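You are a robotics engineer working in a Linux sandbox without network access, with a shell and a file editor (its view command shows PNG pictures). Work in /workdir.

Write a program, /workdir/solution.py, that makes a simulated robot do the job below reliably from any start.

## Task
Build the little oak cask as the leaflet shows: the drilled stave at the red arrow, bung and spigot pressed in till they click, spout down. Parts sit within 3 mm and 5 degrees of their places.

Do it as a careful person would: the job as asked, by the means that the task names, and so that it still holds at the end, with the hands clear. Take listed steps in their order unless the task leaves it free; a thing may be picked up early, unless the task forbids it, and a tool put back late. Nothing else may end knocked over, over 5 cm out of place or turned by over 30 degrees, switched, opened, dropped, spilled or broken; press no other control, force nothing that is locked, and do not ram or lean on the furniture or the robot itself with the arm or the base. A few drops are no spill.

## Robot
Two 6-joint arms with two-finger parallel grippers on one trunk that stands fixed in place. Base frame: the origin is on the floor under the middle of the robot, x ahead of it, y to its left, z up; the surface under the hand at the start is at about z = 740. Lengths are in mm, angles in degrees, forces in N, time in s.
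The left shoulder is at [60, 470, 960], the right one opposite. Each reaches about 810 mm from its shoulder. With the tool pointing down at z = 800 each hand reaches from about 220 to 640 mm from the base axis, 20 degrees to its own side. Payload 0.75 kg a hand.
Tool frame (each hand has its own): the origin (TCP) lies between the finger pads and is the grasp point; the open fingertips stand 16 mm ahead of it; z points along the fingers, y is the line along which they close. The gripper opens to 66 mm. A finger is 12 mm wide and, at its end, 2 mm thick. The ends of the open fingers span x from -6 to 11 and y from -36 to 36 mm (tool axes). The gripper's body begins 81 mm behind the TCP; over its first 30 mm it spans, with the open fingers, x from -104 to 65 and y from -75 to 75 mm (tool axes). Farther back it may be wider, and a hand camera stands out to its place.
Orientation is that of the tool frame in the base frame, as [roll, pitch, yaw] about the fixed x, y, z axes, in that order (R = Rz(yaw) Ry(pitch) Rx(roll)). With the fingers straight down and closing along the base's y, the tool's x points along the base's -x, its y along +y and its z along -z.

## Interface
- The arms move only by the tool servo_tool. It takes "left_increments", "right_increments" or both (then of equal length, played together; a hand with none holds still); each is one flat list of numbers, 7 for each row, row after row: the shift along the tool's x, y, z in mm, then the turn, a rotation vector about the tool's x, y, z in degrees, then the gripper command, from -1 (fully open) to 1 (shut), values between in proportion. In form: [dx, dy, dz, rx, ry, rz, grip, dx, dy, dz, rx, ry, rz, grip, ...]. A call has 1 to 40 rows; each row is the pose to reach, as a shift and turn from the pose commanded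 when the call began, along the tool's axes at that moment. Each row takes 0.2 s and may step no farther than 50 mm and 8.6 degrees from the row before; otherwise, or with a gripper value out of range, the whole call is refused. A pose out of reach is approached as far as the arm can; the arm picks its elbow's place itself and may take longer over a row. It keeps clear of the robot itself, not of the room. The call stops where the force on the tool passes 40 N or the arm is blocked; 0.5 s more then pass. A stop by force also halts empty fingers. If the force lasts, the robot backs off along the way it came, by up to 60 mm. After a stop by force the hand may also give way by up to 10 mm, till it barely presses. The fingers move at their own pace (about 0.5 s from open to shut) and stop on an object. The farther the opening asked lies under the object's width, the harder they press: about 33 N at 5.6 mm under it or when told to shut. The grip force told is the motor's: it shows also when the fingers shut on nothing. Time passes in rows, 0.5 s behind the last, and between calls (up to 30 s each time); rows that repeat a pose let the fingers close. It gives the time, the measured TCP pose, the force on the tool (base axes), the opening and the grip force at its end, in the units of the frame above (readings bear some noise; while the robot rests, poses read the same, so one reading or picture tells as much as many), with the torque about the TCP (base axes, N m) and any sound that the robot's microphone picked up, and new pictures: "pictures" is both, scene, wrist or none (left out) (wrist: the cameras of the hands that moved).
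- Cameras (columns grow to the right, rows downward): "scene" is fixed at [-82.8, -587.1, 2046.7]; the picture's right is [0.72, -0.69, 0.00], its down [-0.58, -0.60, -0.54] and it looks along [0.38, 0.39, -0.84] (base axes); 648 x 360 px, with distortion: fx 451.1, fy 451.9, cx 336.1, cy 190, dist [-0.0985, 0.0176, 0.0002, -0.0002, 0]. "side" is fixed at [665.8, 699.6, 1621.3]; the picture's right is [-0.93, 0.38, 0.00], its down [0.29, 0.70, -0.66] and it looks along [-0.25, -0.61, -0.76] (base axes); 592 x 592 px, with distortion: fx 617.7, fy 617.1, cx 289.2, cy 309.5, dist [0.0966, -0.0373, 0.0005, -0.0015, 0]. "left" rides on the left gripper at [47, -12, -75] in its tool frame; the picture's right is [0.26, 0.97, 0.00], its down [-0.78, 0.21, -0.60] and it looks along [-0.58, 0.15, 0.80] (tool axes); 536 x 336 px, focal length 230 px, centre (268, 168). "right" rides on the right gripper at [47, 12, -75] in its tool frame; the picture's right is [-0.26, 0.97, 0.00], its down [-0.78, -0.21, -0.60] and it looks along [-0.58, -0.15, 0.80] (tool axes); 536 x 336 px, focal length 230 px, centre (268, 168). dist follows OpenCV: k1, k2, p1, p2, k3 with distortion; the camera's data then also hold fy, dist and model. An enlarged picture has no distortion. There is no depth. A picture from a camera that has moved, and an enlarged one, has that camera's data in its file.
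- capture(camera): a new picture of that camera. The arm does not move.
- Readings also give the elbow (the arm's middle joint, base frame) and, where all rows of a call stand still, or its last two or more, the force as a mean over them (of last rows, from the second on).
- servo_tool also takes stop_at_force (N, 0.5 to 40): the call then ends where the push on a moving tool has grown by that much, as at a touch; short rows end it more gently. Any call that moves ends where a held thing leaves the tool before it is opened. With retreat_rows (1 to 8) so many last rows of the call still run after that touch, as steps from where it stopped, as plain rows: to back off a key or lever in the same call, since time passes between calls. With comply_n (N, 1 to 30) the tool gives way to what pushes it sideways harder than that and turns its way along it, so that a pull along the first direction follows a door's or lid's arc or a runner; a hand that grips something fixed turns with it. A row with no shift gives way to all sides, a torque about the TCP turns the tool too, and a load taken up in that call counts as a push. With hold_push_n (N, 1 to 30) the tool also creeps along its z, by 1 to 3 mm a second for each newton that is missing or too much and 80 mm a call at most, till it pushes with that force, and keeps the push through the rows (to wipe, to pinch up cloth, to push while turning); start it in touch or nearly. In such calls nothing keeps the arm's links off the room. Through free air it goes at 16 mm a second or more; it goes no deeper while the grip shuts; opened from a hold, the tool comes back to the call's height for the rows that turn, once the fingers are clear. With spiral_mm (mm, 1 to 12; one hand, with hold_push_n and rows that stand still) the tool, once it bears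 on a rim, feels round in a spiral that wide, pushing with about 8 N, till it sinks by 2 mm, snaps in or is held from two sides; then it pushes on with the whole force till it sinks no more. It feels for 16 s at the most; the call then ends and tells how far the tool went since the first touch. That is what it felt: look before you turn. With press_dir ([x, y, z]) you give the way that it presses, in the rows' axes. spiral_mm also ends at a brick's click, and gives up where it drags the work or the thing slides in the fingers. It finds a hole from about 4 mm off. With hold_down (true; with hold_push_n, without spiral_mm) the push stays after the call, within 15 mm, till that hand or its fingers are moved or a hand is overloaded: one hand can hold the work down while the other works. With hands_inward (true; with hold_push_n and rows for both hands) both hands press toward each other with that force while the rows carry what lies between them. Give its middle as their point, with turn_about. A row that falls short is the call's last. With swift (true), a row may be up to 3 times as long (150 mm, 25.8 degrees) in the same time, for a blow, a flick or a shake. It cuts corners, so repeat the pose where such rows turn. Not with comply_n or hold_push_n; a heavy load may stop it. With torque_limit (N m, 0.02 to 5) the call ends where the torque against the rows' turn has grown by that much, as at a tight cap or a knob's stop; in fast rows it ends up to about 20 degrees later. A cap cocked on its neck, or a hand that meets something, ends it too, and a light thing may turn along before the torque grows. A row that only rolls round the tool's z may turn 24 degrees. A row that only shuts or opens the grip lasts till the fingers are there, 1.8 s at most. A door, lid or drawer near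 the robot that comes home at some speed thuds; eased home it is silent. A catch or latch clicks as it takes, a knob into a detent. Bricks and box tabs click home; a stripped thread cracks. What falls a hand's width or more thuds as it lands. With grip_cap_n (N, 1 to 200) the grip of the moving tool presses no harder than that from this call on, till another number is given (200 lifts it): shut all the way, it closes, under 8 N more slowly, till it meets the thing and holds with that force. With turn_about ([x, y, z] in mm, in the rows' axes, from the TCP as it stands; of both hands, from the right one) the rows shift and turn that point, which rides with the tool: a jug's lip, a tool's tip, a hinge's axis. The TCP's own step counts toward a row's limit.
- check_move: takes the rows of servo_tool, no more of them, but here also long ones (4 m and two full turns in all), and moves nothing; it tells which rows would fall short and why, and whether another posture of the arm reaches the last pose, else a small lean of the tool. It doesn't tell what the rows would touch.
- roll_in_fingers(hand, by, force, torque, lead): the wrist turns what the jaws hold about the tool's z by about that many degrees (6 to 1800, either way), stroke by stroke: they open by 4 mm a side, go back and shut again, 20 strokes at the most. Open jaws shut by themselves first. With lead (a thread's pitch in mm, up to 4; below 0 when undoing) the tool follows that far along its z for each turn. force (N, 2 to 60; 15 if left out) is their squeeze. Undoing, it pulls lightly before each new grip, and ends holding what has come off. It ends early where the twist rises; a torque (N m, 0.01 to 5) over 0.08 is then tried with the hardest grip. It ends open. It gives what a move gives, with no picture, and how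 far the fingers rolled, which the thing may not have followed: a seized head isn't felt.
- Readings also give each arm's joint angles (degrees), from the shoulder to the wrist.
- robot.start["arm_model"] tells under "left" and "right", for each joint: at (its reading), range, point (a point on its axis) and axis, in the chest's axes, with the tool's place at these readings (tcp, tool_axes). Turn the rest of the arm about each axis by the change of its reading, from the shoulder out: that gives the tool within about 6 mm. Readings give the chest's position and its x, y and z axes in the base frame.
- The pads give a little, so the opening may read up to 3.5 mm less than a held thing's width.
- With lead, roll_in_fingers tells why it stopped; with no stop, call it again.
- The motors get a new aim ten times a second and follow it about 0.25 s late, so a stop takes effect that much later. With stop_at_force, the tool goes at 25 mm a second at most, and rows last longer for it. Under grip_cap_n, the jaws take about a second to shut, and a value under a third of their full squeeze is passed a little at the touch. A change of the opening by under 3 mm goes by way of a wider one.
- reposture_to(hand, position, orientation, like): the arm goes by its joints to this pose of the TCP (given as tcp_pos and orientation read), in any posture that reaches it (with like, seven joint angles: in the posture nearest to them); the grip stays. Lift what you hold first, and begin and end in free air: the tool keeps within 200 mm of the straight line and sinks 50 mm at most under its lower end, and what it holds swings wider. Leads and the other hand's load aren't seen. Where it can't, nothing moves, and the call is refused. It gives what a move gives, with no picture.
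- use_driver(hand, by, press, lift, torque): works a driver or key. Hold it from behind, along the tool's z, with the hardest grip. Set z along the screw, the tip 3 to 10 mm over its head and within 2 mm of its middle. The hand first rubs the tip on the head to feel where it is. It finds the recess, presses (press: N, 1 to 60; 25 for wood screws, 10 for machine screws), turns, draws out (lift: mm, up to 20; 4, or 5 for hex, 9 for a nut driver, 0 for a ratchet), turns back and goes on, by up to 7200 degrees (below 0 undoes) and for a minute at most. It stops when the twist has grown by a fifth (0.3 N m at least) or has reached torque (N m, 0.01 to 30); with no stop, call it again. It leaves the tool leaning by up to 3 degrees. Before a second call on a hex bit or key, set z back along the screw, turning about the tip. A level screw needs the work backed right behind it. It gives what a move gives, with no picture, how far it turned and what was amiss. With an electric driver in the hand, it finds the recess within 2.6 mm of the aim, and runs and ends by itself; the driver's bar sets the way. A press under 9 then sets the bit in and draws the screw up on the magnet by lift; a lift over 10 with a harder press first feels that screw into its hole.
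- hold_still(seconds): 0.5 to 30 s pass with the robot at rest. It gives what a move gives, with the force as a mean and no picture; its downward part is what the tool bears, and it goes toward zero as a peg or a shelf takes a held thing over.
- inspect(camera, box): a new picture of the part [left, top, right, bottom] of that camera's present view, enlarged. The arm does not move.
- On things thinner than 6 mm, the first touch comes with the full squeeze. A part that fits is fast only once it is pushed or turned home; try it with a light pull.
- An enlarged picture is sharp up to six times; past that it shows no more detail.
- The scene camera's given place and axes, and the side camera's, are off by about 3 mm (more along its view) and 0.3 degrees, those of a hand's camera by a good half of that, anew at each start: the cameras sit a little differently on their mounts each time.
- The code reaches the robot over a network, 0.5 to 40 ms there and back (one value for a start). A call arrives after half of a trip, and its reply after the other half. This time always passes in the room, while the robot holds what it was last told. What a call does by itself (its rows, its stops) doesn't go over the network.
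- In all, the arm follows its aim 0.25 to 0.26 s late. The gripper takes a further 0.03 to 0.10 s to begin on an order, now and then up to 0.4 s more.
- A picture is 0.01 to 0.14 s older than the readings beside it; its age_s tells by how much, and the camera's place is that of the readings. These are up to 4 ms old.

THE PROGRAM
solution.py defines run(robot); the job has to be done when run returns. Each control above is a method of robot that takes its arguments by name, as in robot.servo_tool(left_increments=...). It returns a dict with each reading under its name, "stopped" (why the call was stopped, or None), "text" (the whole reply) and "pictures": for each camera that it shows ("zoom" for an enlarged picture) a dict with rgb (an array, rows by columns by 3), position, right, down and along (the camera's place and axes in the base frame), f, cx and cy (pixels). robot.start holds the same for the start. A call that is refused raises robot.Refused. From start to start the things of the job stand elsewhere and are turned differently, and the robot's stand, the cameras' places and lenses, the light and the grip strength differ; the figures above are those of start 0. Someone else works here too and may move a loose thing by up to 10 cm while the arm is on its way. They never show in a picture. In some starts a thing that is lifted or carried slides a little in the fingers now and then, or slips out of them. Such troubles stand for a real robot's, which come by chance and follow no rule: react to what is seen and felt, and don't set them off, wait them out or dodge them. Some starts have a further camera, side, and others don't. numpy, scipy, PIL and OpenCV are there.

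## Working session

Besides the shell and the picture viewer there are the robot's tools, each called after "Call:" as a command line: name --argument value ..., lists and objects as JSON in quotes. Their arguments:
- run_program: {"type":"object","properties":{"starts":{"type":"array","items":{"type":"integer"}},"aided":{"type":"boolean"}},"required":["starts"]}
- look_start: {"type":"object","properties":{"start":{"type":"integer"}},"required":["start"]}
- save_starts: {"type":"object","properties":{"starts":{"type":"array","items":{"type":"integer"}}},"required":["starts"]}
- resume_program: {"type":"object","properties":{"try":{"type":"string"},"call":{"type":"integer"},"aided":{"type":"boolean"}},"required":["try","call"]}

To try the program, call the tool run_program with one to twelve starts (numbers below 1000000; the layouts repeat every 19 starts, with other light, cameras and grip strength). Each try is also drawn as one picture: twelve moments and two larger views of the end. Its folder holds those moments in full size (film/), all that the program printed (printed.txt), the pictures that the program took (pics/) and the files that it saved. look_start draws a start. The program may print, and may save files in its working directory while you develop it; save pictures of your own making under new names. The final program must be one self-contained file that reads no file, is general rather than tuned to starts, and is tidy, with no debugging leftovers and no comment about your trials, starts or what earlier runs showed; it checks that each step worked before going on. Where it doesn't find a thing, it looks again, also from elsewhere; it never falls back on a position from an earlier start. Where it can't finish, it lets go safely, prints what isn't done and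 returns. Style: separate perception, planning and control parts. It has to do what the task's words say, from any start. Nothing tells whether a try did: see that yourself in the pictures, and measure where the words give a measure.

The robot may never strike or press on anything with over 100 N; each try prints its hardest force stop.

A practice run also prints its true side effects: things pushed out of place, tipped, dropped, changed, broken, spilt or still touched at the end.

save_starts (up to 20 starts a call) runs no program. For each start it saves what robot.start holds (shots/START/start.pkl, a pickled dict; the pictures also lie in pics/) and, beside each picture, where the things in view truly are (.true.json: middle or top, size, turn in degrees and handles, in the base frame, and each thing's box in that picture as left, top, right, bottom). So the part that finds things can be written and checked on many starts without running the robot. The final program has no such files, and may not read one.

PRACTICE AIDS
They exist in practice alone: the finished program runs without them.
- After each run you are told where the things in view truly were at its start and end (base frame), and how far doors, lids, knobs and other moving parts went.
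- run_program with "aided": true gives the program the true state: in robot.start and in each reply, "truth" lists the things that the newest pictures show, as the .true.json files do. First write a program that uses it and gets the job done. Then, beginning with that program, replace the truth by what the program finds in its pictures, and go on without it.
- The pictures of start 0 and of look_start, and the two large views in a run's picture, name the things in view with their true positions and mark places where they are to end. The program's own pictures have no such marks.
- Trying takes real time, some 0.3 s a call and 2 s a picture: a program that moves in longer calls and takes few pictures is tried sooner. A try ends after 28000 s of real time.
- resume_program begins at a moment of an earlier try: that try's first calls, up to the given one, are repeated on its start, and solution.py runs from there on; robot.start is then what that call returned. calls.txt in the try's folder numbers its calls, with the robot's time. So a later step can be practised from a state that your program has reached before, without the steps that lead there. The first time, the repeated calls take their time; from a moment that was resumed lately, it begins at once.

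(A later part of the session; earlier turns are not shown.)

```bash
cd /workdir && ls -la src dev tmp | head -120 && wc -l src/*.py
```

```text
dev:
total 176
drwxr-xr-x  2 agent agent  4096 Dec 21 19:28 .
drwxr-xr-x 10 agent agent  4096 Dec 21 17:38 ..
-rw-r--r--  1 agent agent  3475 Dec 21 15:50 base.py
-rw-r--r--  1 agent agent    39 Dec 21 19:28 cfg.json
-rw-r--r--  1 agent agent 33720 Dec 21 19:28 cheat.pkl
-rw-r--r--  1 agent agent   738 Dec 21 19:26 ck.py
-rw-r--r--  1 agent agent  2173 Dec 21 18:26 draw.py
-rw-r--r--  1 agent agent  1461 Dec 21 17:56 fake.py
-rw-r--r--  1 agent agent  1486 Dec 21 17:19 gt.py
-rw-r--r--  1 agent agent  1722 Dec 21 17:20 gt0.pkl
-rw-r--r--  1 agent agent  1722 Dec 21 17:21 gt1.pkl
-rw-r--r--  1 agent agent  1722 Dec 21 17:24 gt13.pkl
-rw-r--r--  1 agent agent  1722 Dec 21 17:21 gt14.pkl
-rw-r--r--  1 agent agent  1722 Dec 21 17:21 gt15.pkl
-rw-r--r--  1 agent agent  1722 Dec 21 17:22 gt16.pkl
-rw-r--r--  1 agent agent  1722 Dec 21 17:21 gt2.pkl
-rw-r--r--  1 agent agent  1722 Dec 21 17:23 gt3.pkl
-rw-r--r--  1 agent agent  1722 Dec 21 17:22 gt4.pkl
-rw-r--r--  1 agent agent  1722 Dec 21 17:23 gt6.pkl
-rw-r--r--  1 agent agent  1722 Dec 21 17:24 gt7.pkl
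-rw-r--r--  1 agent agent  1722 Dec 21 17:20 gt9.pkl
-rw-r--r--  1 agent agent  2162 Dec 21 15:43 kin.py
-rw-r--r--  1 agent agent  1610 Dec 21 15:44 kin0.py
-rw-r--r--  1 agent agent  4736 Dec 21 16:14 kitparams.py
-rw-r--r--  1 agent agent    32 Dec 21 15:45 last.sh
-rwxr-xr-x  1 agent agent   197 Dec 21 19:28 lg.sh
-rw-r--r--  1 agent agent   746 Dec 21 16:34 lib.py
-rw-r--r--  1 agent agent  6649 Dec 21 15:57 meas.py
-rwxr-xr-x  1 agent agent   176 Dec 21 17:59 mk.sh
-rw-r--r--  1 agent agent   594 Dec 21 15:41 mont.py
-rw-r--r--  1 agent agent  1199 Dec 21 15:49 ortho.py
-rw-r--r--  1 agent agent  7433 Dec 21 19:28 rec.py
-rw-r--r--  1 agent agent  2857 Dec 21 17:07 shapefit.py

src:
total 152
drwxr-xr-x  2 agent agent  4096 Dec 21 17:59 .
drwxr-xr-x 10 agent agent  4096 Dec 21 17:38 ..
-rw-r--r--  1 agent agent 11725 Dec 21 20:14 a_geom.py
-rw-r--r--  1 agent agent  4036 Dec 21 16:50 b_arm.py
-rw-r--r--  1 agent agent  7383 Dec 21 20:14 c_kit.py
-rw-r--r--  1 agent agent 11088 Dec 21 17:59 d_vision.py
-rw-r--r--  1 agent agent  9479 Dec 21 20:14 e_world.py
-rw-r--r--  1 agent agent 14639 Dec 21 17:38 f_find.py
-rw-r--r--  1 agent agent  9408 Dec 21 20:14 g1_plan.py
-rw-r--r--  1 agent agent 27585 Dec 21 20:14 g2_grips.py
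-rw-r--r--  1 agent agent 11702 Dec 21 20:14 h_control.py
-rw-r--r--  1 agent agent 11452 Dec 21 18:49 i_eyes.py
-rw-r--r--  1 agent agent  5837 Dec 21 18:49 j_skills.py
-rw-r--r--  1 agent agent  4755 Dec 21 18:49 k_job.py

tmp:
total 20572
drwxr-xr-x  2 agent agent    4096 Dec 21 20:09 .
drwxr-xr-x 10 agent agent    4096 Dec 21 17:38 ..
-rw-r--r--  1 agent agent     679 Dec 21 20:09 a.py
-rw-r--r--  1 agent agent  117715 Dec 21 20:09 all.py
-rw-r--r--  1 agent agent    1034 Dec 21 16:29 an.py
-rw-r--r--  1 agent agent    1734 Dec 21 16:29 an2.py
-rw-r--r--  1 agent agent     627 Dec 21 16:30 an3.py
-rw-r--r--  1 agent agent    1034 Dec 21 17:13 d1.py
-rw-r--r--  1 agent agent     800 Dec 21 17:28 d2.py
-rw-r--r--  1 agent agent     222 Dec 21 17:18 d3.py
-rw-r--r--  1 agent agent     863 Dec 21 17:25 d4.py
-rw-r--r--  1 agent agent     831 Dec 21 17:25 d5.py
-rw-r--r--  1 agent agent     576 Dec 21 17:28 d6.py
-rw-r--r--  1 agent agent    1453 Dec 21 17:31 d7.py
-rw-r--r--  1 agent agent     865 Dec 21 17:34 d8.py
-rw-r--r--  1 agent agent     482 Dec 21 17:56 d9.py
-rw-r--r--  1 agent agent    1153 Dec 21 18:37 e1.py
-rw-r--r--  1 agent agent    2356 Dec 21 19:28 e2.py
-rw-r--r--  1 agent agent    3813 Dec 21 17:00 exp.py
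-rw-r--r--  1 agent agent     776 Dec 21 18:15 k1.py
-rw-r--r--  1 agent agent     880 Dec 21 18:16 k2.py
-rw-r--r--  1 agent agent     305 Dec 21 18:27 k3.py
-rw-r--r--  1 agent agent    1808 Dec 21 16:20 leaf.py
-rw-r--r--  1 agent agent    1042 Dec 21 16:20 leaf2.py
-rw-r--r--  1 agent agent 3220386 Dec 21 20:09 m.png
-rw-r--r--  1 agent agent     790 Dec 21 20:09 o1
-rw-r--r--  1 agent agent     854 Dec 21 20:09 o2
-rw-r--r--  1 agent agent    1823 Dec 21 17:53 p1.py
-rw-r--r--  1 agent agent     707 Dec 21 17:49 p2.py
-rw-r--r--  1 agent agent   11286 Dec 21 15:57 reg0.pkl
-rw-r--r--  1 agent agent   12587 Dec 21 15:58 reg1.pkl
-rw-r--r--  1 agent agent   13442 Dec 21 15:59 reg2.pkl
-rw-r--r--  1 agent agent  257667 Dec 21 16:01 reg3.pkl
-rw-r--r--  1 agent agent  375309 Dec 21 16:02 reg5.pkl
-rw-r--r--  1 agent agent    1320 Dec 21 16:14 reg9.pkl
-rw-r--r--  1 agent agent    1269 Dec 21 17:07 s1.py
-rw-r--r--  1 agent agent    2390 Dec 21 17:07 s2.py
-rw-r--r--  1 agent agent    2251 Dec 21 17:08 s3.py
-rw-r--r--  1 agent agent    2430 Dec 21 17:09 s4.py
-rw-r--r--  1 agent agent 4435117 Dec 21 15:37 scene0.png
-rw-r--r--  1 agent agent 2618503 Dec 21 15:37 scene1.png
-rw-r--r--  1 agent agent 4174979 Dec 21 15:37 side0.png
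-rw-r--r--  1 agent agent 2527004 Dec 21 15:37 side1.png
-rw-r--r--  1 agent agent 3101980 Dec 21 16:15 sides.png
-rw-r--r--  1 agent agent     781 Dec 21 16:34 t1.py
-rw-r--r--  1 agent agent     319 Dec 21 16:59 t10.py
-rw-r--r--  1 agent agent     252 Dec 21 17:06 t11.py
-rw-r--r--  1 agent agent     968 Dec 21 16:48 t2.py
-rw-r--r--  1 agent agent     303 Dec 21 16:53 t3.py
-rw-r--r--  1 agent agent     684 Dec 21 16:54 t4.py
-rw-r--r--  1 agent agent    2259 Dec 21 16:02 t5.py
-rw-r--r--  1 agent agent    1503 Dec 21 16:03 t6.py
-rw-r--r--  1 agent agent    1222 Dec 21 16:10 t7.py
-rw-r--r--  1 agent agent    1567 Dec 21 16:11 t8.py
-rw-r--r--  1 agent agent    1728 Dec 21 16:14 t9.py
   289 src/a_geom.py
    75 src/b_arm.py
   129 src/c_kit.py
   215 src/d_vision.py
   203 src/e_world.py
   257 src/f_find.py
   173 src/g1_plan.py
   509 src/g2_grips.py
   233 src/h_control.py
   206 src/i_eyes.py
   121 src/j_skills.py
   107 src/k_job.py
  2517 total
```

```bash
cd /workdir && cat src/a_*.py src/b_*.py src/c_*.py
```

```text
import copy
import itertools
from dataclasses import dataclass, field, replace
from functools import cached_property

import cv2
import numpy as np
from scipy.linalg import block_diag
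from scipy.sparse.csgraph import dijkstra
from scipy.spatial import ConvexHull, cKDTree
from scipy.spatial.transform import Rotation

# ======================================================================================
# Geometry. Lengths are in mm and angles in degrees; a pose is a 4 x 4 matrix.
# ======================================================================================

X, Y, Z = np.eye(3)


def norm(v):
    return np.linalg.norm(v, axis=-1)


def dot(a, b):
    return np.einsum("...i,...i->...", a, b)


def unit(v):
    v = np.asarray(v, float)
    return v / np.maximum(norm(v), 1e-12)[..., None]


def rot(vector):
    """The rotation matrix of a rotation vector, or one for each of several."""
    vector = np.array(vector, float)
    return Rotation.from_rotvec(vector.reshape(-1, 3), degrees=True).as_matrix().reshape(vector.shape + (3,))


def rotvec(matrix):
    rotations = Rotation.from_matrix(matrix[..., :3, :3].reshape(-1, 3, 3))
    return rotations.as_rotvec(degrees=True).reshape(matrix.shape[:-2] + (3,))


def pose(position=(0, 0, 0), rotation=np.eye(3)):
    """One pose, or a stack of them."""
    stack = np.broadcast_shapes(np.shape(position)[:-1], np.shape(rotation)[:-2])
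    result = np.zeros(stack + (4, 4))
    result[..., :3, :3], result[..., :3, 3], result[..., 3, 3] = rotation, position, 1
    return result


def turn(vector):
    return pose(rotation=rot(vector))


def frame(position, z, y):
    """The pose whose z axis lies along z and whose y axis lies as near as it can to y."""
    z = unit(z)
    x = unit(np.cross(y, z))
    return pose(position, np.stack(np.broadcast_arrays(x, np.cross(z, x), z), -1))


def inv(p):
    back = np.swapaxes(p[..., :3, :3], -1, -2)
    return pose(-(back @ p[..., :3, 3:])[..., 0], back)


def apply(p, points):
    """The points as carried by a pose, or by each of a stack of poses."""
    points = np.asarray(points, float)
    origin = p[..., :3, 3] if points.ndim == 1 else p[..., None, :3, 3]
    return points @ np.swapaxes(p[..., :3, :3], -1, -2) + origin


def nudged(p, twist):
    """The pose shifted by twist[:3] and turned about its origin by twist[3:], in base axes."""
    return pose(p[..., :3, 3] + twist[..., :3], rot(twist[..., 3:]) @ p[..., :3, :3])


def twist_between(a, b):
    return np.concatenate([b[..., :3, 3] - a[..., :3, 3], rotvec(b @ inv(a))], -1)


def gap(a, b):
    """How far two poses lie apart: (mm, degrees)."""
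    twist = twist_between(a, b)
    return norm(twist[..., :3]), norm(twist[..., 3:])


def angle(a, b):
    return np.degrees(np.arccos(np.clip(dot(unit(a), unit(b)), -1, 1)))


def heading(degrees):
    radians = np.radians(degrees)
    return np.stack([np.cos(radians), np.sin(radians), 0 * radians], -1)


def azimuth(v):
    return np.degrees(np.arctan2(v[1], v[0]))


def box(x0, x1, y0, y1, z0, z1):
    return np.array(list(itertools.product((x0, x1), (y0, y1), (z0, z1))), float)


def circle(radius, z, sides=24, start=0.0):
    return np.array([radius * heading(start + 360 * k / sides) + z * Z for k in range(sides)])


def lathe(profile, sides=24, start=0.0):
    """The corners of a round body, from (radius, z) pairs."""
    return np.vstack([circle(radius, z, sides, start) for radius, z in profile])


def ball(centre, radius):
    return centre + radius * np.vstack([np.eye(3), -np.eye(3)])


def rectangle(half_x, half_y, z):
    return np.array([[half_x, half_y, z], [-half_x, half_y, z],
                     [-half_x, -half_y, z], [half_x, -half_y, z]], float)


class Solid:
    """A convex body: its corners, its faces as planes, and its edges with their faces."""

    def __init__(self, corners):
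        self.corners = np.asarray(corners, float)
        hull = ConvexHull(self.corners)
        planes = hull.equations
        _, first = np.unique(np.round(planes * [200, 200, 200, 5]) + 0.0, axis=0, return_index=True)
        self.planes = planes[first]
        self.centre = (self.corners.min(0) + self.corners.max(0)) / 2
        self.radius = norm(self.corners - self.centre).max()
        self.edges = []
        for i, (simplex, neighbours) in enumerate(zip(hull.simplices, hull.neighbors)):
            for k, j in enumerate(neighbours):
                if i < j and planes[i, :3] @ planes[j, :3] < 0.9995:
                    self.edges.append((*np.delete(simplex, k), planes[i, :3], planes[j, :3]))

    @cached_property
    def skin(self):
        """Points spread over the surface, the corners among them."""
        spacing, points = np.clip(self.radius / 8, 2.5, 18), [self.corners]
        for a, b, c in self.corners[ConvexHull(self.corners).simplices]:
            steps = int(2 * max(norm(a - b), norm(b - c), norm(c - a)) / spacing) + 1
            i, j = np.tril_indices(steps + 1)
            points.append(a + np.outer(i, b - a) / steps + np.outer(j, c - b) / steps)
        points = np.vstack(points)
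        return points[np.unique(np.round(points / spacing), axis=0, return_index=True)[1]]

    def distance(self, points):
        """A lower bound of the points' distances, negative inside."""
        flat = points.reshape(-1, 3)
        return (self.planes[:, :3] @ flat.T + self.planes[:, 3:]).max(0).reshape(points.shape[:-1])

    def hides(self, eyes, points, slack):
        """Which points lie behind this body as seen from their eyes; slack grows the body."""
        hidden = passes_near(eyes, points, self.centre, self.radius + abs(slack))
        if hidden.any():
            outside = self.planes[:, :3] @ eyes[hidden].T + self.planes[:, 3:] - slack
            rate = self.planes[:, :3] @ (points - eyes)[hidden].T
            crossing = -outside / np.where(np.abs(rate) < 1e-9, 1e-9, rate)
            enter = np.where(rate <= -1e-9, crossing, 0).max(0)
            leave = np.where(rate > -1e-9, crossing, 1).min(0)
            hidden[hidden] = np.maximum(enter, 0) < np.minimum(leave, 1)
        return hidden


def passes_near(starts, ends, centre, radius):
    rays, to_centre = ends - starts, centre - starts
    along = np.clip(dot(rays, to_centre) / dot(rays, rays), 0, 1)
    miss = rays * along[..., None] - to_centre
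    return dot(miss, miss) < radius ** 2


class Shape:
    """A thing's form: convex solids, and points along the edges that a camera can show.

    marks are (corners of a closed line, normal) pairs: rims of holes and painted outlines.
    blocks are solids that hide and obstruct things but whose edges are not sought in pictures.
    patches are (points, normal, shade): where the surface is light (above 0) or dark (below 0).
    bulk, if given, are simpler solids that stand for the shape where it must not bump.
    """

    def __init__(self, solids=(), marks=(), blocks=(), spacing=3.0, bulk=(), patches=()):
        self.solids = [Solid(corners) for corners in (*solids, *blocks)]
        corners = np.vstack([solid.corners for solid in self.solids])
        self.bulk = [Solid(corners) for corners in bulk] or self.solids
        self.corners, self.spacing = corners, spacing
        self.patches = np.array([np.r_[point, n, shade] for points, normal, shade in patches
                                 for point, n in zip(*np.broadcast_arrays(points, normal))]).reshape(-1, 7)
        self.centre = (corners.min(0) + corners.max(0)) / 2
        self.radius = norm(corners - self.centre).max()
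        lines = [(solid.corners[a], solid.corners[b], n1, n2)
                 for solid in self.solids[:len(solids)] for a, b, n1, n2 in solid.edges]
        rows = self._sample(lines, spacing)
        points, n1, n2 = rows[:, :3], rows[:, 6:9], rows[:, 9:]
        rows = rows[self._ends_face(points, n1, n2) | self._ends_face(points, n2, n1)]
        lines = [(a, b, n, n) for loop, normal in marks
                 for a, b, n in zip(loop, np.roll(loop, -1, 0), np.broadcast_to(normal, loop.shape))]
        rows = np.vstack([rows, self._sample(lines, spacing)])
        self.points, self.tangents, self.normal1, self.normal2 = np.split(rows, 4, 1)
        bend = dot(self.normal1, self.normal2)
        self.rounded = (bend > 0.85) & (bend < 0.99999)

    @staticmethod
    def _sample(lines, spacing):
        rows = []
        for a, b, n1, n2 in lines:
            length = norm(b - a)
            if length > 1.2:
                count = max(1, round(length / spacing))
                rows += [np.r_[a + (b - a) * (k + 0.5) / count, (b - a) / length, n1, n2]
                         for k in range(count)]
        return np.array(rows).reshape(-1, 12)

    def _ends_face(self, points, normal, other):
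        """Whether an exposed face ends at these points, rather than running on flush."""
        outward = 0.3 * unit(other - normal * dot(normal, other)[:, None])
        exposed = self.distance(points - outward + 0.02 * normal) > 0
        meets_wall = self.distance(points + outward + 0.02 * normal) < 0
        drops_off = self.distance(points + outward - 0.02 * normal) > 0
        return exposed & (meets_wall | drops_off)

    def joined(self, bodies):
        """The same shape, with half of these bodies' edge points as well."""
        whole = copy.copy(self)
        for body in bodies:
            shape, back = body.shape, body.pose[:3, :3].T
            whole.points = np.vstack([whole.points, apply(body.pose, shape.points[::2])])
            whole.rounded = np.r_[whole.rounded, shape.rounded[::2]]
            for name in ("tangents", "normal1", "normal2"):
                setattr(whole, name, np.vstack([getattr(whole, name), getattr(shape, name)[::2] @ back]))
        return whole

    def facing(self, eye):
        """The edge points that face the eye; of rounded surfaces, those on the outline."""
        to_eye = eye - self.points
        front1, front2 = dot(self.normal1, to_eye) > 0, dot(self.normal2, to_eye) > 0
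        return np.flatnonzero(np.where(self.rounded, front1 != front2, front1 | front2))

    def distance(self, points):
        return np.min([solid.distance(points) for solid in self.solids], 0)

    def nudged(self, at, twist):
        """The pose after a twist about the shape's middle."""
        return nudged(at @ pose(self.centre), twist) @ pose(-self.centre)

    def twist(self, a, b):
        return twist_between(a @ pose(self.centre), b @ pose(self.centre))


class Body:
    """A shape at a pose; as an obstacle it counts as larger by its margin."""

    def __init__(self, name, shape, at, margin=0.0):
        self.name, self.shape, self.pose, self.margin = name, shape, at, margin

    @property
    def centre(self):
        return apply(self.pose, self.shape.centre)

    def moved(self, by):
        return Body(self.name, self.shape, by @ self.pose)

    def grown(self, margin):
        return Body(self.name, self.shape, self.pose, margin)

    def hides(self, eyes, points, slack=0.0):
        hidden = passes_near(eyes, points, self.centre, self.shape.radius + abs(slack))
        if hidden.any():
            back = inv(self.pose)
            eyes = apply(back, np.broadcast_to(eyes, points.shape)[hidden])
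            points = apply(back, points[hidden])
            hidden[hidden] = np.any([solid.hides(eyes, points, slack)
                                     for solid in self.shape.solids], 0)
        return hidden

    def distance(self, points):
        return self.shape.distance(apply(inv(self.pose), points))


def hidden_by(bodies, eyes, points, slack=-0.15):
    hidden = np.zeros(points.shape[:-1], bool)
    for body in bodies:
        hidden |= body.hides(eyes, points, slack)
    return hidden


# ======================================================================================
# Kinematics. Six joints: waist, shoulder, elbow, forearm roll, wrist pitch, tool roll.
# ======================================================================================

HANDS = ("left", "right")
OTHER = {"left": "right", "right": "left"}
SHOULDER = {"left": np.array([60.0, 470, 960]), "right": np.array([60.0, -470, 960])}
UPPER_ARM, FOREARM, HAND_LENGTH = np.array([59.55, 0, 300]), 300.0, 199.8
JOINT_LOW = np.array([-170, -98, 28, -168, 9, -168])
JOINT_HIGH = np.array([170, 66, 172, 168, 105, 168])
CAMERA_MOUNT = {"left": pose([47, -12, -75], rot([-31.15, -23.98, 72.46])),
                "right": pose([47, 12, -75], rot([-25.68, -33.38, 100.81]))}

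# The ways in which an arm differs from its readings, and how large each usually is.
OFFSET, PLAY, SHIFT, LEAN, LENGTH, SAG = (slice(0, 6), slice(6, 12), slice(12, 15),
                                          slice(15, 17), slice(17, 20), slice(20, 23))
ARM_ERROR_SIZE = np.array([1.2, 1.2, 1.2, 3, 3, 3] + [0.2, 0.1, 0.1, 0.25, 0.2, 0.3] + [4] * 3
                          + [0.3] * 2 + [1.5] * 3 + [0.6] * 3)


def spin(axis, degrees):
    """Rotation matrices about a coordinate axis, one for each angle."""
    radians = np.radians(degrees)
    i, j = (axis + 1) % 3, (axis + 2) % 3
    matrices = np.zeros(np.shape(radians) + (3, 3))
    matrices[..., axis, axis] = 1
    matrices[..., i, i] = matrices[..., j, j] = np.cos(radians)
    matrices[..., j, i] = np.sin(radians)
    matrices[..., i, j] = -np.sin(radians)
    return matrices


def forward(hand, joints, errors=np.zeros(len(ARM_ERROR_SIZE))):
    """The tool's pose and the elbow's place, for any number of postures or sets of errors."""
    q = joints + errors[..., OFFSET] + errors[..., PLAY]
    upper = np.sin(np.radians(q[..., 1] + 11))
    fore = np.sin(np.radians(q[..., 1] + q[..., 2]))
    tool = (fore * np.cos(np.radians(q[..., 4])) + np.cos(np.radians(q[..., 1] + q[..., 2]))
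            * np.sin(np.radians(q[..., 4])) * np.cos(np.radians(q[..., 3])))
    sag = errors[..., SAG] * np.stack([0.6 * upper + 0.4 * fore, fore, tool], -1)
    lean, stretch = errors[..., LEAN], 1 + errors[..., LENGTH] / 300
    axes = (spin(0, lean[..., 0]) @ spin(1, lean[..., 1]) @ spin(2, q[..., 0])
            @ spin(1, q[..., 1] + sag[..., 0]))
    elbow = SHOULDER[hand] + errors[..., SHIFT] + axes @ UPPER_ARM * stretch[..., :1]
    axes = axes @ spin(1, q[..., 2] + sag[..., 1] - 90)
    wrist = elbow + axes[..., 0] * FOREARM * stretch[..., 1:2]
    axes = axes @ spin(0, q[..., 3]) @ spin(1, q[..., 4] + sag[..., 2] * np.cos(np.radians(q[..., 3])))
    axes = axes @ spin(0, q[..., 5]) @ spin(1, 90)
    return pose(wrist + axes[..., 2] * HAND_LENGTH * stretch[..., 2:], axes), elbow


def backward(hand, tool):
    """The postures whose readings are these poses; the arm is straight where it falls short."""
    reach = tool[..., :3, 3] - HAND_LENGTH * tool[..., :3, 2] - SHOULDER[hand]
    span, upper = norm(reach), norm(UPPER_ARM)
    crook = np.degrees(np.arctan2(UPPER_ARM[0], UPPER_ARM[2]))

    def corner(a, b, opposite):
        return np.degrees(np.arccos(np.clip((a * a + b * b - opposite ** 2) / (2 * a * b), -1, 1)))

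    waist = np.degrees(np.arctan2(reach[..., 1], reach[..., 0]))
    shoulder = np.degrees(np.arccos(reach[..., 2] / span)) - corner(upper, span, FOREARM) - crook
    elbow = 180 - corner(upper, FOREARM, span) + crook
    rest = spin(1, 90 - shoulder - elbow) @ spin(2, -waist) @ tool[..., :3, :3] @ spin(1, -90)
    wrist = np.degrees([np.arctan2(rest[..., 1, 0], -rest[..., 2, 0]),
                        np.arccos(np.clip(rest[..., 0, 0], -1, 1)),
                        np.arctan2(rest[..., 0, 1], rest[..., 0, 2])])
    return np.stack([waist, shoulder, elbow, *wrist], -1)


def room_to_move(joints):
    """How many degrees the tightest joint has left; negative for a posture that can't be."""
    return np.minimum(joints - JOINT_LOW, JOINT_HIGH - joints).min(-1)


# ======================================================================================
# The shapes of the kit and of the robot.
# ======================================================================================

# The kit's own frame has its origin in the middle of the base, just under the slots' chamfers.
BASE_TOP, MAT_LEVEL, TABLE_LEVEL, TABLE_EDGE = 0.7, -39.3, -49.3, -239.7
SLOT_RADIUS, TAP_SLOT = 52.6, 180
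STAVE_HEIGHT, TENON_LENGTH, STAVE_INSIDE = 150, 14, -7.1
STAVE_STEPS = ((62.8, 0, 17), (60.2, 17, 73), (57.6, 73, 123.3), (55, 123.3, 150))
TAP_HOLE = np.array([7.6, 0, 54.6])
RACK_SLOTS = np.array([[x, 244.5 + 54 * k, -21.8] for x in (-69.9, 35.2) for k in range(-2, 3)])
STICK_HOLDER, SPIGOT_REST = np.array([-160, 243, -36.0]), np.array([-134.8, 0, -9.8])


def kit_shapes():
    """The kit as the cameras see it; the base, racks and holders alone; the mat and the table alone."""
    slot = rectangle(3.75, 9.25, 0) + SLOT_RADIUS * X
    marks = [(apply(turn(36 * k * Z), slot), Z) for k in range(10)]
    marks += [(circle(9.4, 0, 16), Z), (np.array([[-62, 0, 0], [-72, 9.5, 0], [-72, -9.5, 0]]), Z),
              (rectangle(154.2, 409.7, MAT_LEVEL) - 45.5 * X, Z), (circle(8.8, -17.8, 16) + [-160, 187.1, 0], Z)]
    solids = [lathe([(71.9, 0), (71.9, -19.8)], 20, 9), box(-79.6, 79.6, -79.6, 79.6, MAT_LEVEL, -19.8),
              box(-180, -140, 165.2, 265, MAT_LEVEL, -17.8), box(-159.3, -135.5, -11.8, 11.8, MAT_LEVEL, -17.8)]
    solids += [box(x - 17.9, x + 17.9, 109.4, 378.9, MAT_LEVEL, -21.8) for x in set(RACK_SLOTS[:, 0])]
    marks += [(rectangle(4, 9.7, 0) + slot, Z) for slot in RACK_SLOTS]
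    marks += [(np.array([[TABLE_EDGE, y, TABLE_LEVEL] for y in (-440, 440)]), np.array([Z, -Z]))]
    blocks = [box(-199.7, 108.7, -409.7, 409.7, TABLE_LEVEL, MAT_LEVEL),
              box(TABLE_EDGE, 600, -900, 900, TABLE_LEVEL - 40, TABLE_LEVEL)]
    return Shape(solids, marks, blocks, 4), Shape(blocks=solids), Shape(blocks=blocks)


def leaflet_shape():
    """An A3 sheet that leans back on its stand; the origin is the middle of its lower edge."""
    sheet = apply(turn(30 * Y), box(0, 2, -210, 210, 0, 297))
    stand = np.vstack([apply(turn(30 * Y), box(4, 5, -190, 190, 10, 200)), box(10, 190, -200, 200, 0, 1)])
    return Shape([sheet], blocks=[stand], spacing=10)


def tap_hole_marks():
    return [(apply(pose([x, 0, TAP_HOLE[2]], rot(90 * Y)), circle(radius, 0, 14)), np.sign(x) * X)
            for x, radius in ((STAVE_INSIDE, 5.5), (TAP_HOLE[0], 5.1), (TAP_HOLE[0], 9.5))]


def stave_shape(marks=()):
    """x points out of the cask and z up; the origin is in the shoulder, over the tenon."""
    solids = [box(-3.5, 3.5, -9, 9, -TENON_LENGTH, 0)]
    for radius, low, high in STAVE_STEPS:
        section = np.vstack([radius * heading(np.linspace(-17.4, 17.4, 7)) - SLOT_RADIUS * X,
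                             [[STAVE_INSIDE, -14.2, 0], [STAVE_INSIDE, 14.2, 0]]])
        solids.append(np.vstack([section + low * Z, section + high * Z]))
    middle = np.array([[0, y, z] for y in (-7, 7) for z in (10, 35, 80, 110, 140)])
    return Shape(solids, marks, bulk=[np.vstack(solids[1:]), solids[0]],
                 patches=[(middle + STAVE_INSIDE * X, -X, -0.5), (middle + 5 * X, X, 0.3)])


def stick_shape():
    """The origin is in the foot; the top end has no grooves."""
    return Shape([lathe([(8.6, 0), (8.6, 120)], 20)], spacing=2.5,
                 patches=[(circle(8.6, z, 6), circle(1, 0, 6), -0.4) for z in range(25, 120, 20)])


def hoop_shape(radius, height, wall=2.1):
    """The origin is in the middle of the lower rim."""
    pieces = [np.array([r * heading(15.0 * (k + j)) + z * Z for r in (radius - wall + 0.5, radius - 0.1)
                        for j in (0, 1) for z in (0, height)]) for k in range(24)]
    outward = circle(1, 0, 60, 3)
    rims = [(circle(radius, height, 60), Z), (circle(radius - wall, height, 60), Z),
            (circle(radius, 0, 60), outward), (circle(radius - wall, 0, 60), -outward)]
    return Shape(marks=rims, blocks=pieces, spacing=7, bulk=[np.vstack(pieces[k:k + 2]) for k in range(0, 24, 2)])


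def lid_shape():
    """The origin is in the underside of the rim."""
    return Shape([lathe([(43, -8), (43, 0)], 32), lathe([(55.2, 0), (55.2, 7.3)], 40),
                  lathe([(20, 7.3), (20, 23)])], [(circle(8.9, 23, 16), Z)], patches=[(circle(42, 7.3, 12), Z, 0.4)])


def bung_shape():
    """The origin is in the underside of the head."""
    return Shape([lathe([(6.9, -15), (8.5, -12.2), (8.5, 0)], 20),
                  lathe([(13.9, 0), (13.9, 11.7), (12.2, 14.1)])], spacing=2,
                 patches=[(circle(6, 14.1, 4), Z, -0.3), (circle(13.9, 6, 8), circle(1, 0, 8), -0.3),
                          (circle(8.5, -9, 8), circle(1, 0, 8), 0.3)])


def spigot_shape():
    """The plug points along x from the origin; the spout points down."""
    plug = apply(turn(90 * Y), lathe([(4.8, 0), (4.8, 9.6), (3.8, 13)], 16))
    return Shape([box(-39.1, 0, -7.5, 7.5, -7.4, 7.7), plug, box(-32.2, -7, -2.7, 2.7, 13.8, 21.7),
                  lathe([(4.8, -7.4), (3.9, -23.8)], 16) - 31 * X], spacing=2)


def finger_solids(side, opening=0.0):
    """The blade of a finger and its root, in the tool's frame."""
    def section(z, x0, x1, y0, y1):
        return [(x, side * (opening / 2 + y), z) for x in (x0, x1) for y in (y0, y1)]

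    blade = section(15.5, -1, 8.8, 0, 1.8) + section(-40, -11, 22.3, 0, 17)
    root = section(-40, -11, 22.3, 0, 17) + section(-52, -14, 31, 0, 23) + section(-81, -14, 31, 0, 36)
    return np.array(blade), np.array(root)


def open_fingers_shape():
    """The edges by which a hand's camera finds its own place on the hand."""
    blades, roots = zip(*[finger_solids(side, FULL_OPENING) for side in (1, -1)])
    windows = [(np.array([[4.5, 0, -5.1], [14.1, 0, -40], [-2.2, 0, -40]]) + side * FULL_OPENING / 2 * Y,
                -side * Y) for side in (1, -1)]
    return Shape(blades, windows, roots, 1.5)


FULL_OPENING = 66.0
PAD, FINGERTIPS = np.array([2.5, 0, 6]), box(-1, 8.8, -1.8, 1.8, 15.5, 15.5)
KIT, FIXTURES, FLOOR = kit_shapes()
LEAFLET, OPEN_FINGERS = leaflet_shape(), open_fingers_shape()
STAVE, TAP_STAVE, STICK = stave_shape(), stave_shape(tap_hole_marks()), stick_shape()
TAP_HOLE_ONLY = Shape(marks=tap_hole_marks(), blocks=[box(-6, 6, -9, 9, 45, 64)])
HOOPS = {"iron hoop": hoop_shape(62.8, 20), "steel hoop": hoop_shape(60.3, 16), "brass hoop": hoop_shape(57.8, 16)}
LID, BUNG, SPIGOT = lid_shape(), bung_shape(), spigot_shape()
# What is left of a part without the end that goes into a hole.
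CORES = {STAVE: Shape(blocks=[STAVE.bulk[0].corners]), STICK: Shape(blocks=[lathe([(8.6, 21), (8.6, 120)])]),
         BUNG: Shape(blocks=[BUNG.solids[1].corners])}
FINGERS = {side: Shape(blocks=finger_solids(side)) for side in (1, -1)}
BRACKET = np.array([[x, y, z] for y in (-24, 24) for x, z in ((-30, -110), (-104, -91), (-117, -120), (-72, -142), (-30, -142))])
PALM = Shape(blocks=[box(-20, 30, -75, 75, -100, -75), box(-30, 30, -35, 35, -150, -100), BRACKET,
                     box(30, 65, -30, 30, -110, -65), box(-30, 30, -32, 32, -225, -150)])
LIMB = Shape(blocks=[box(-32, 32, -32, 32, -20, 320)])
STAND = Body("stand", Shape(blocks=[box(-300, 170, -600, 600, 770, 835), box(0, 120, 410, 530, 835, 1000),
                                    box(0, 120, -530, -410, 835, 1000)]), np.eye(4))
```

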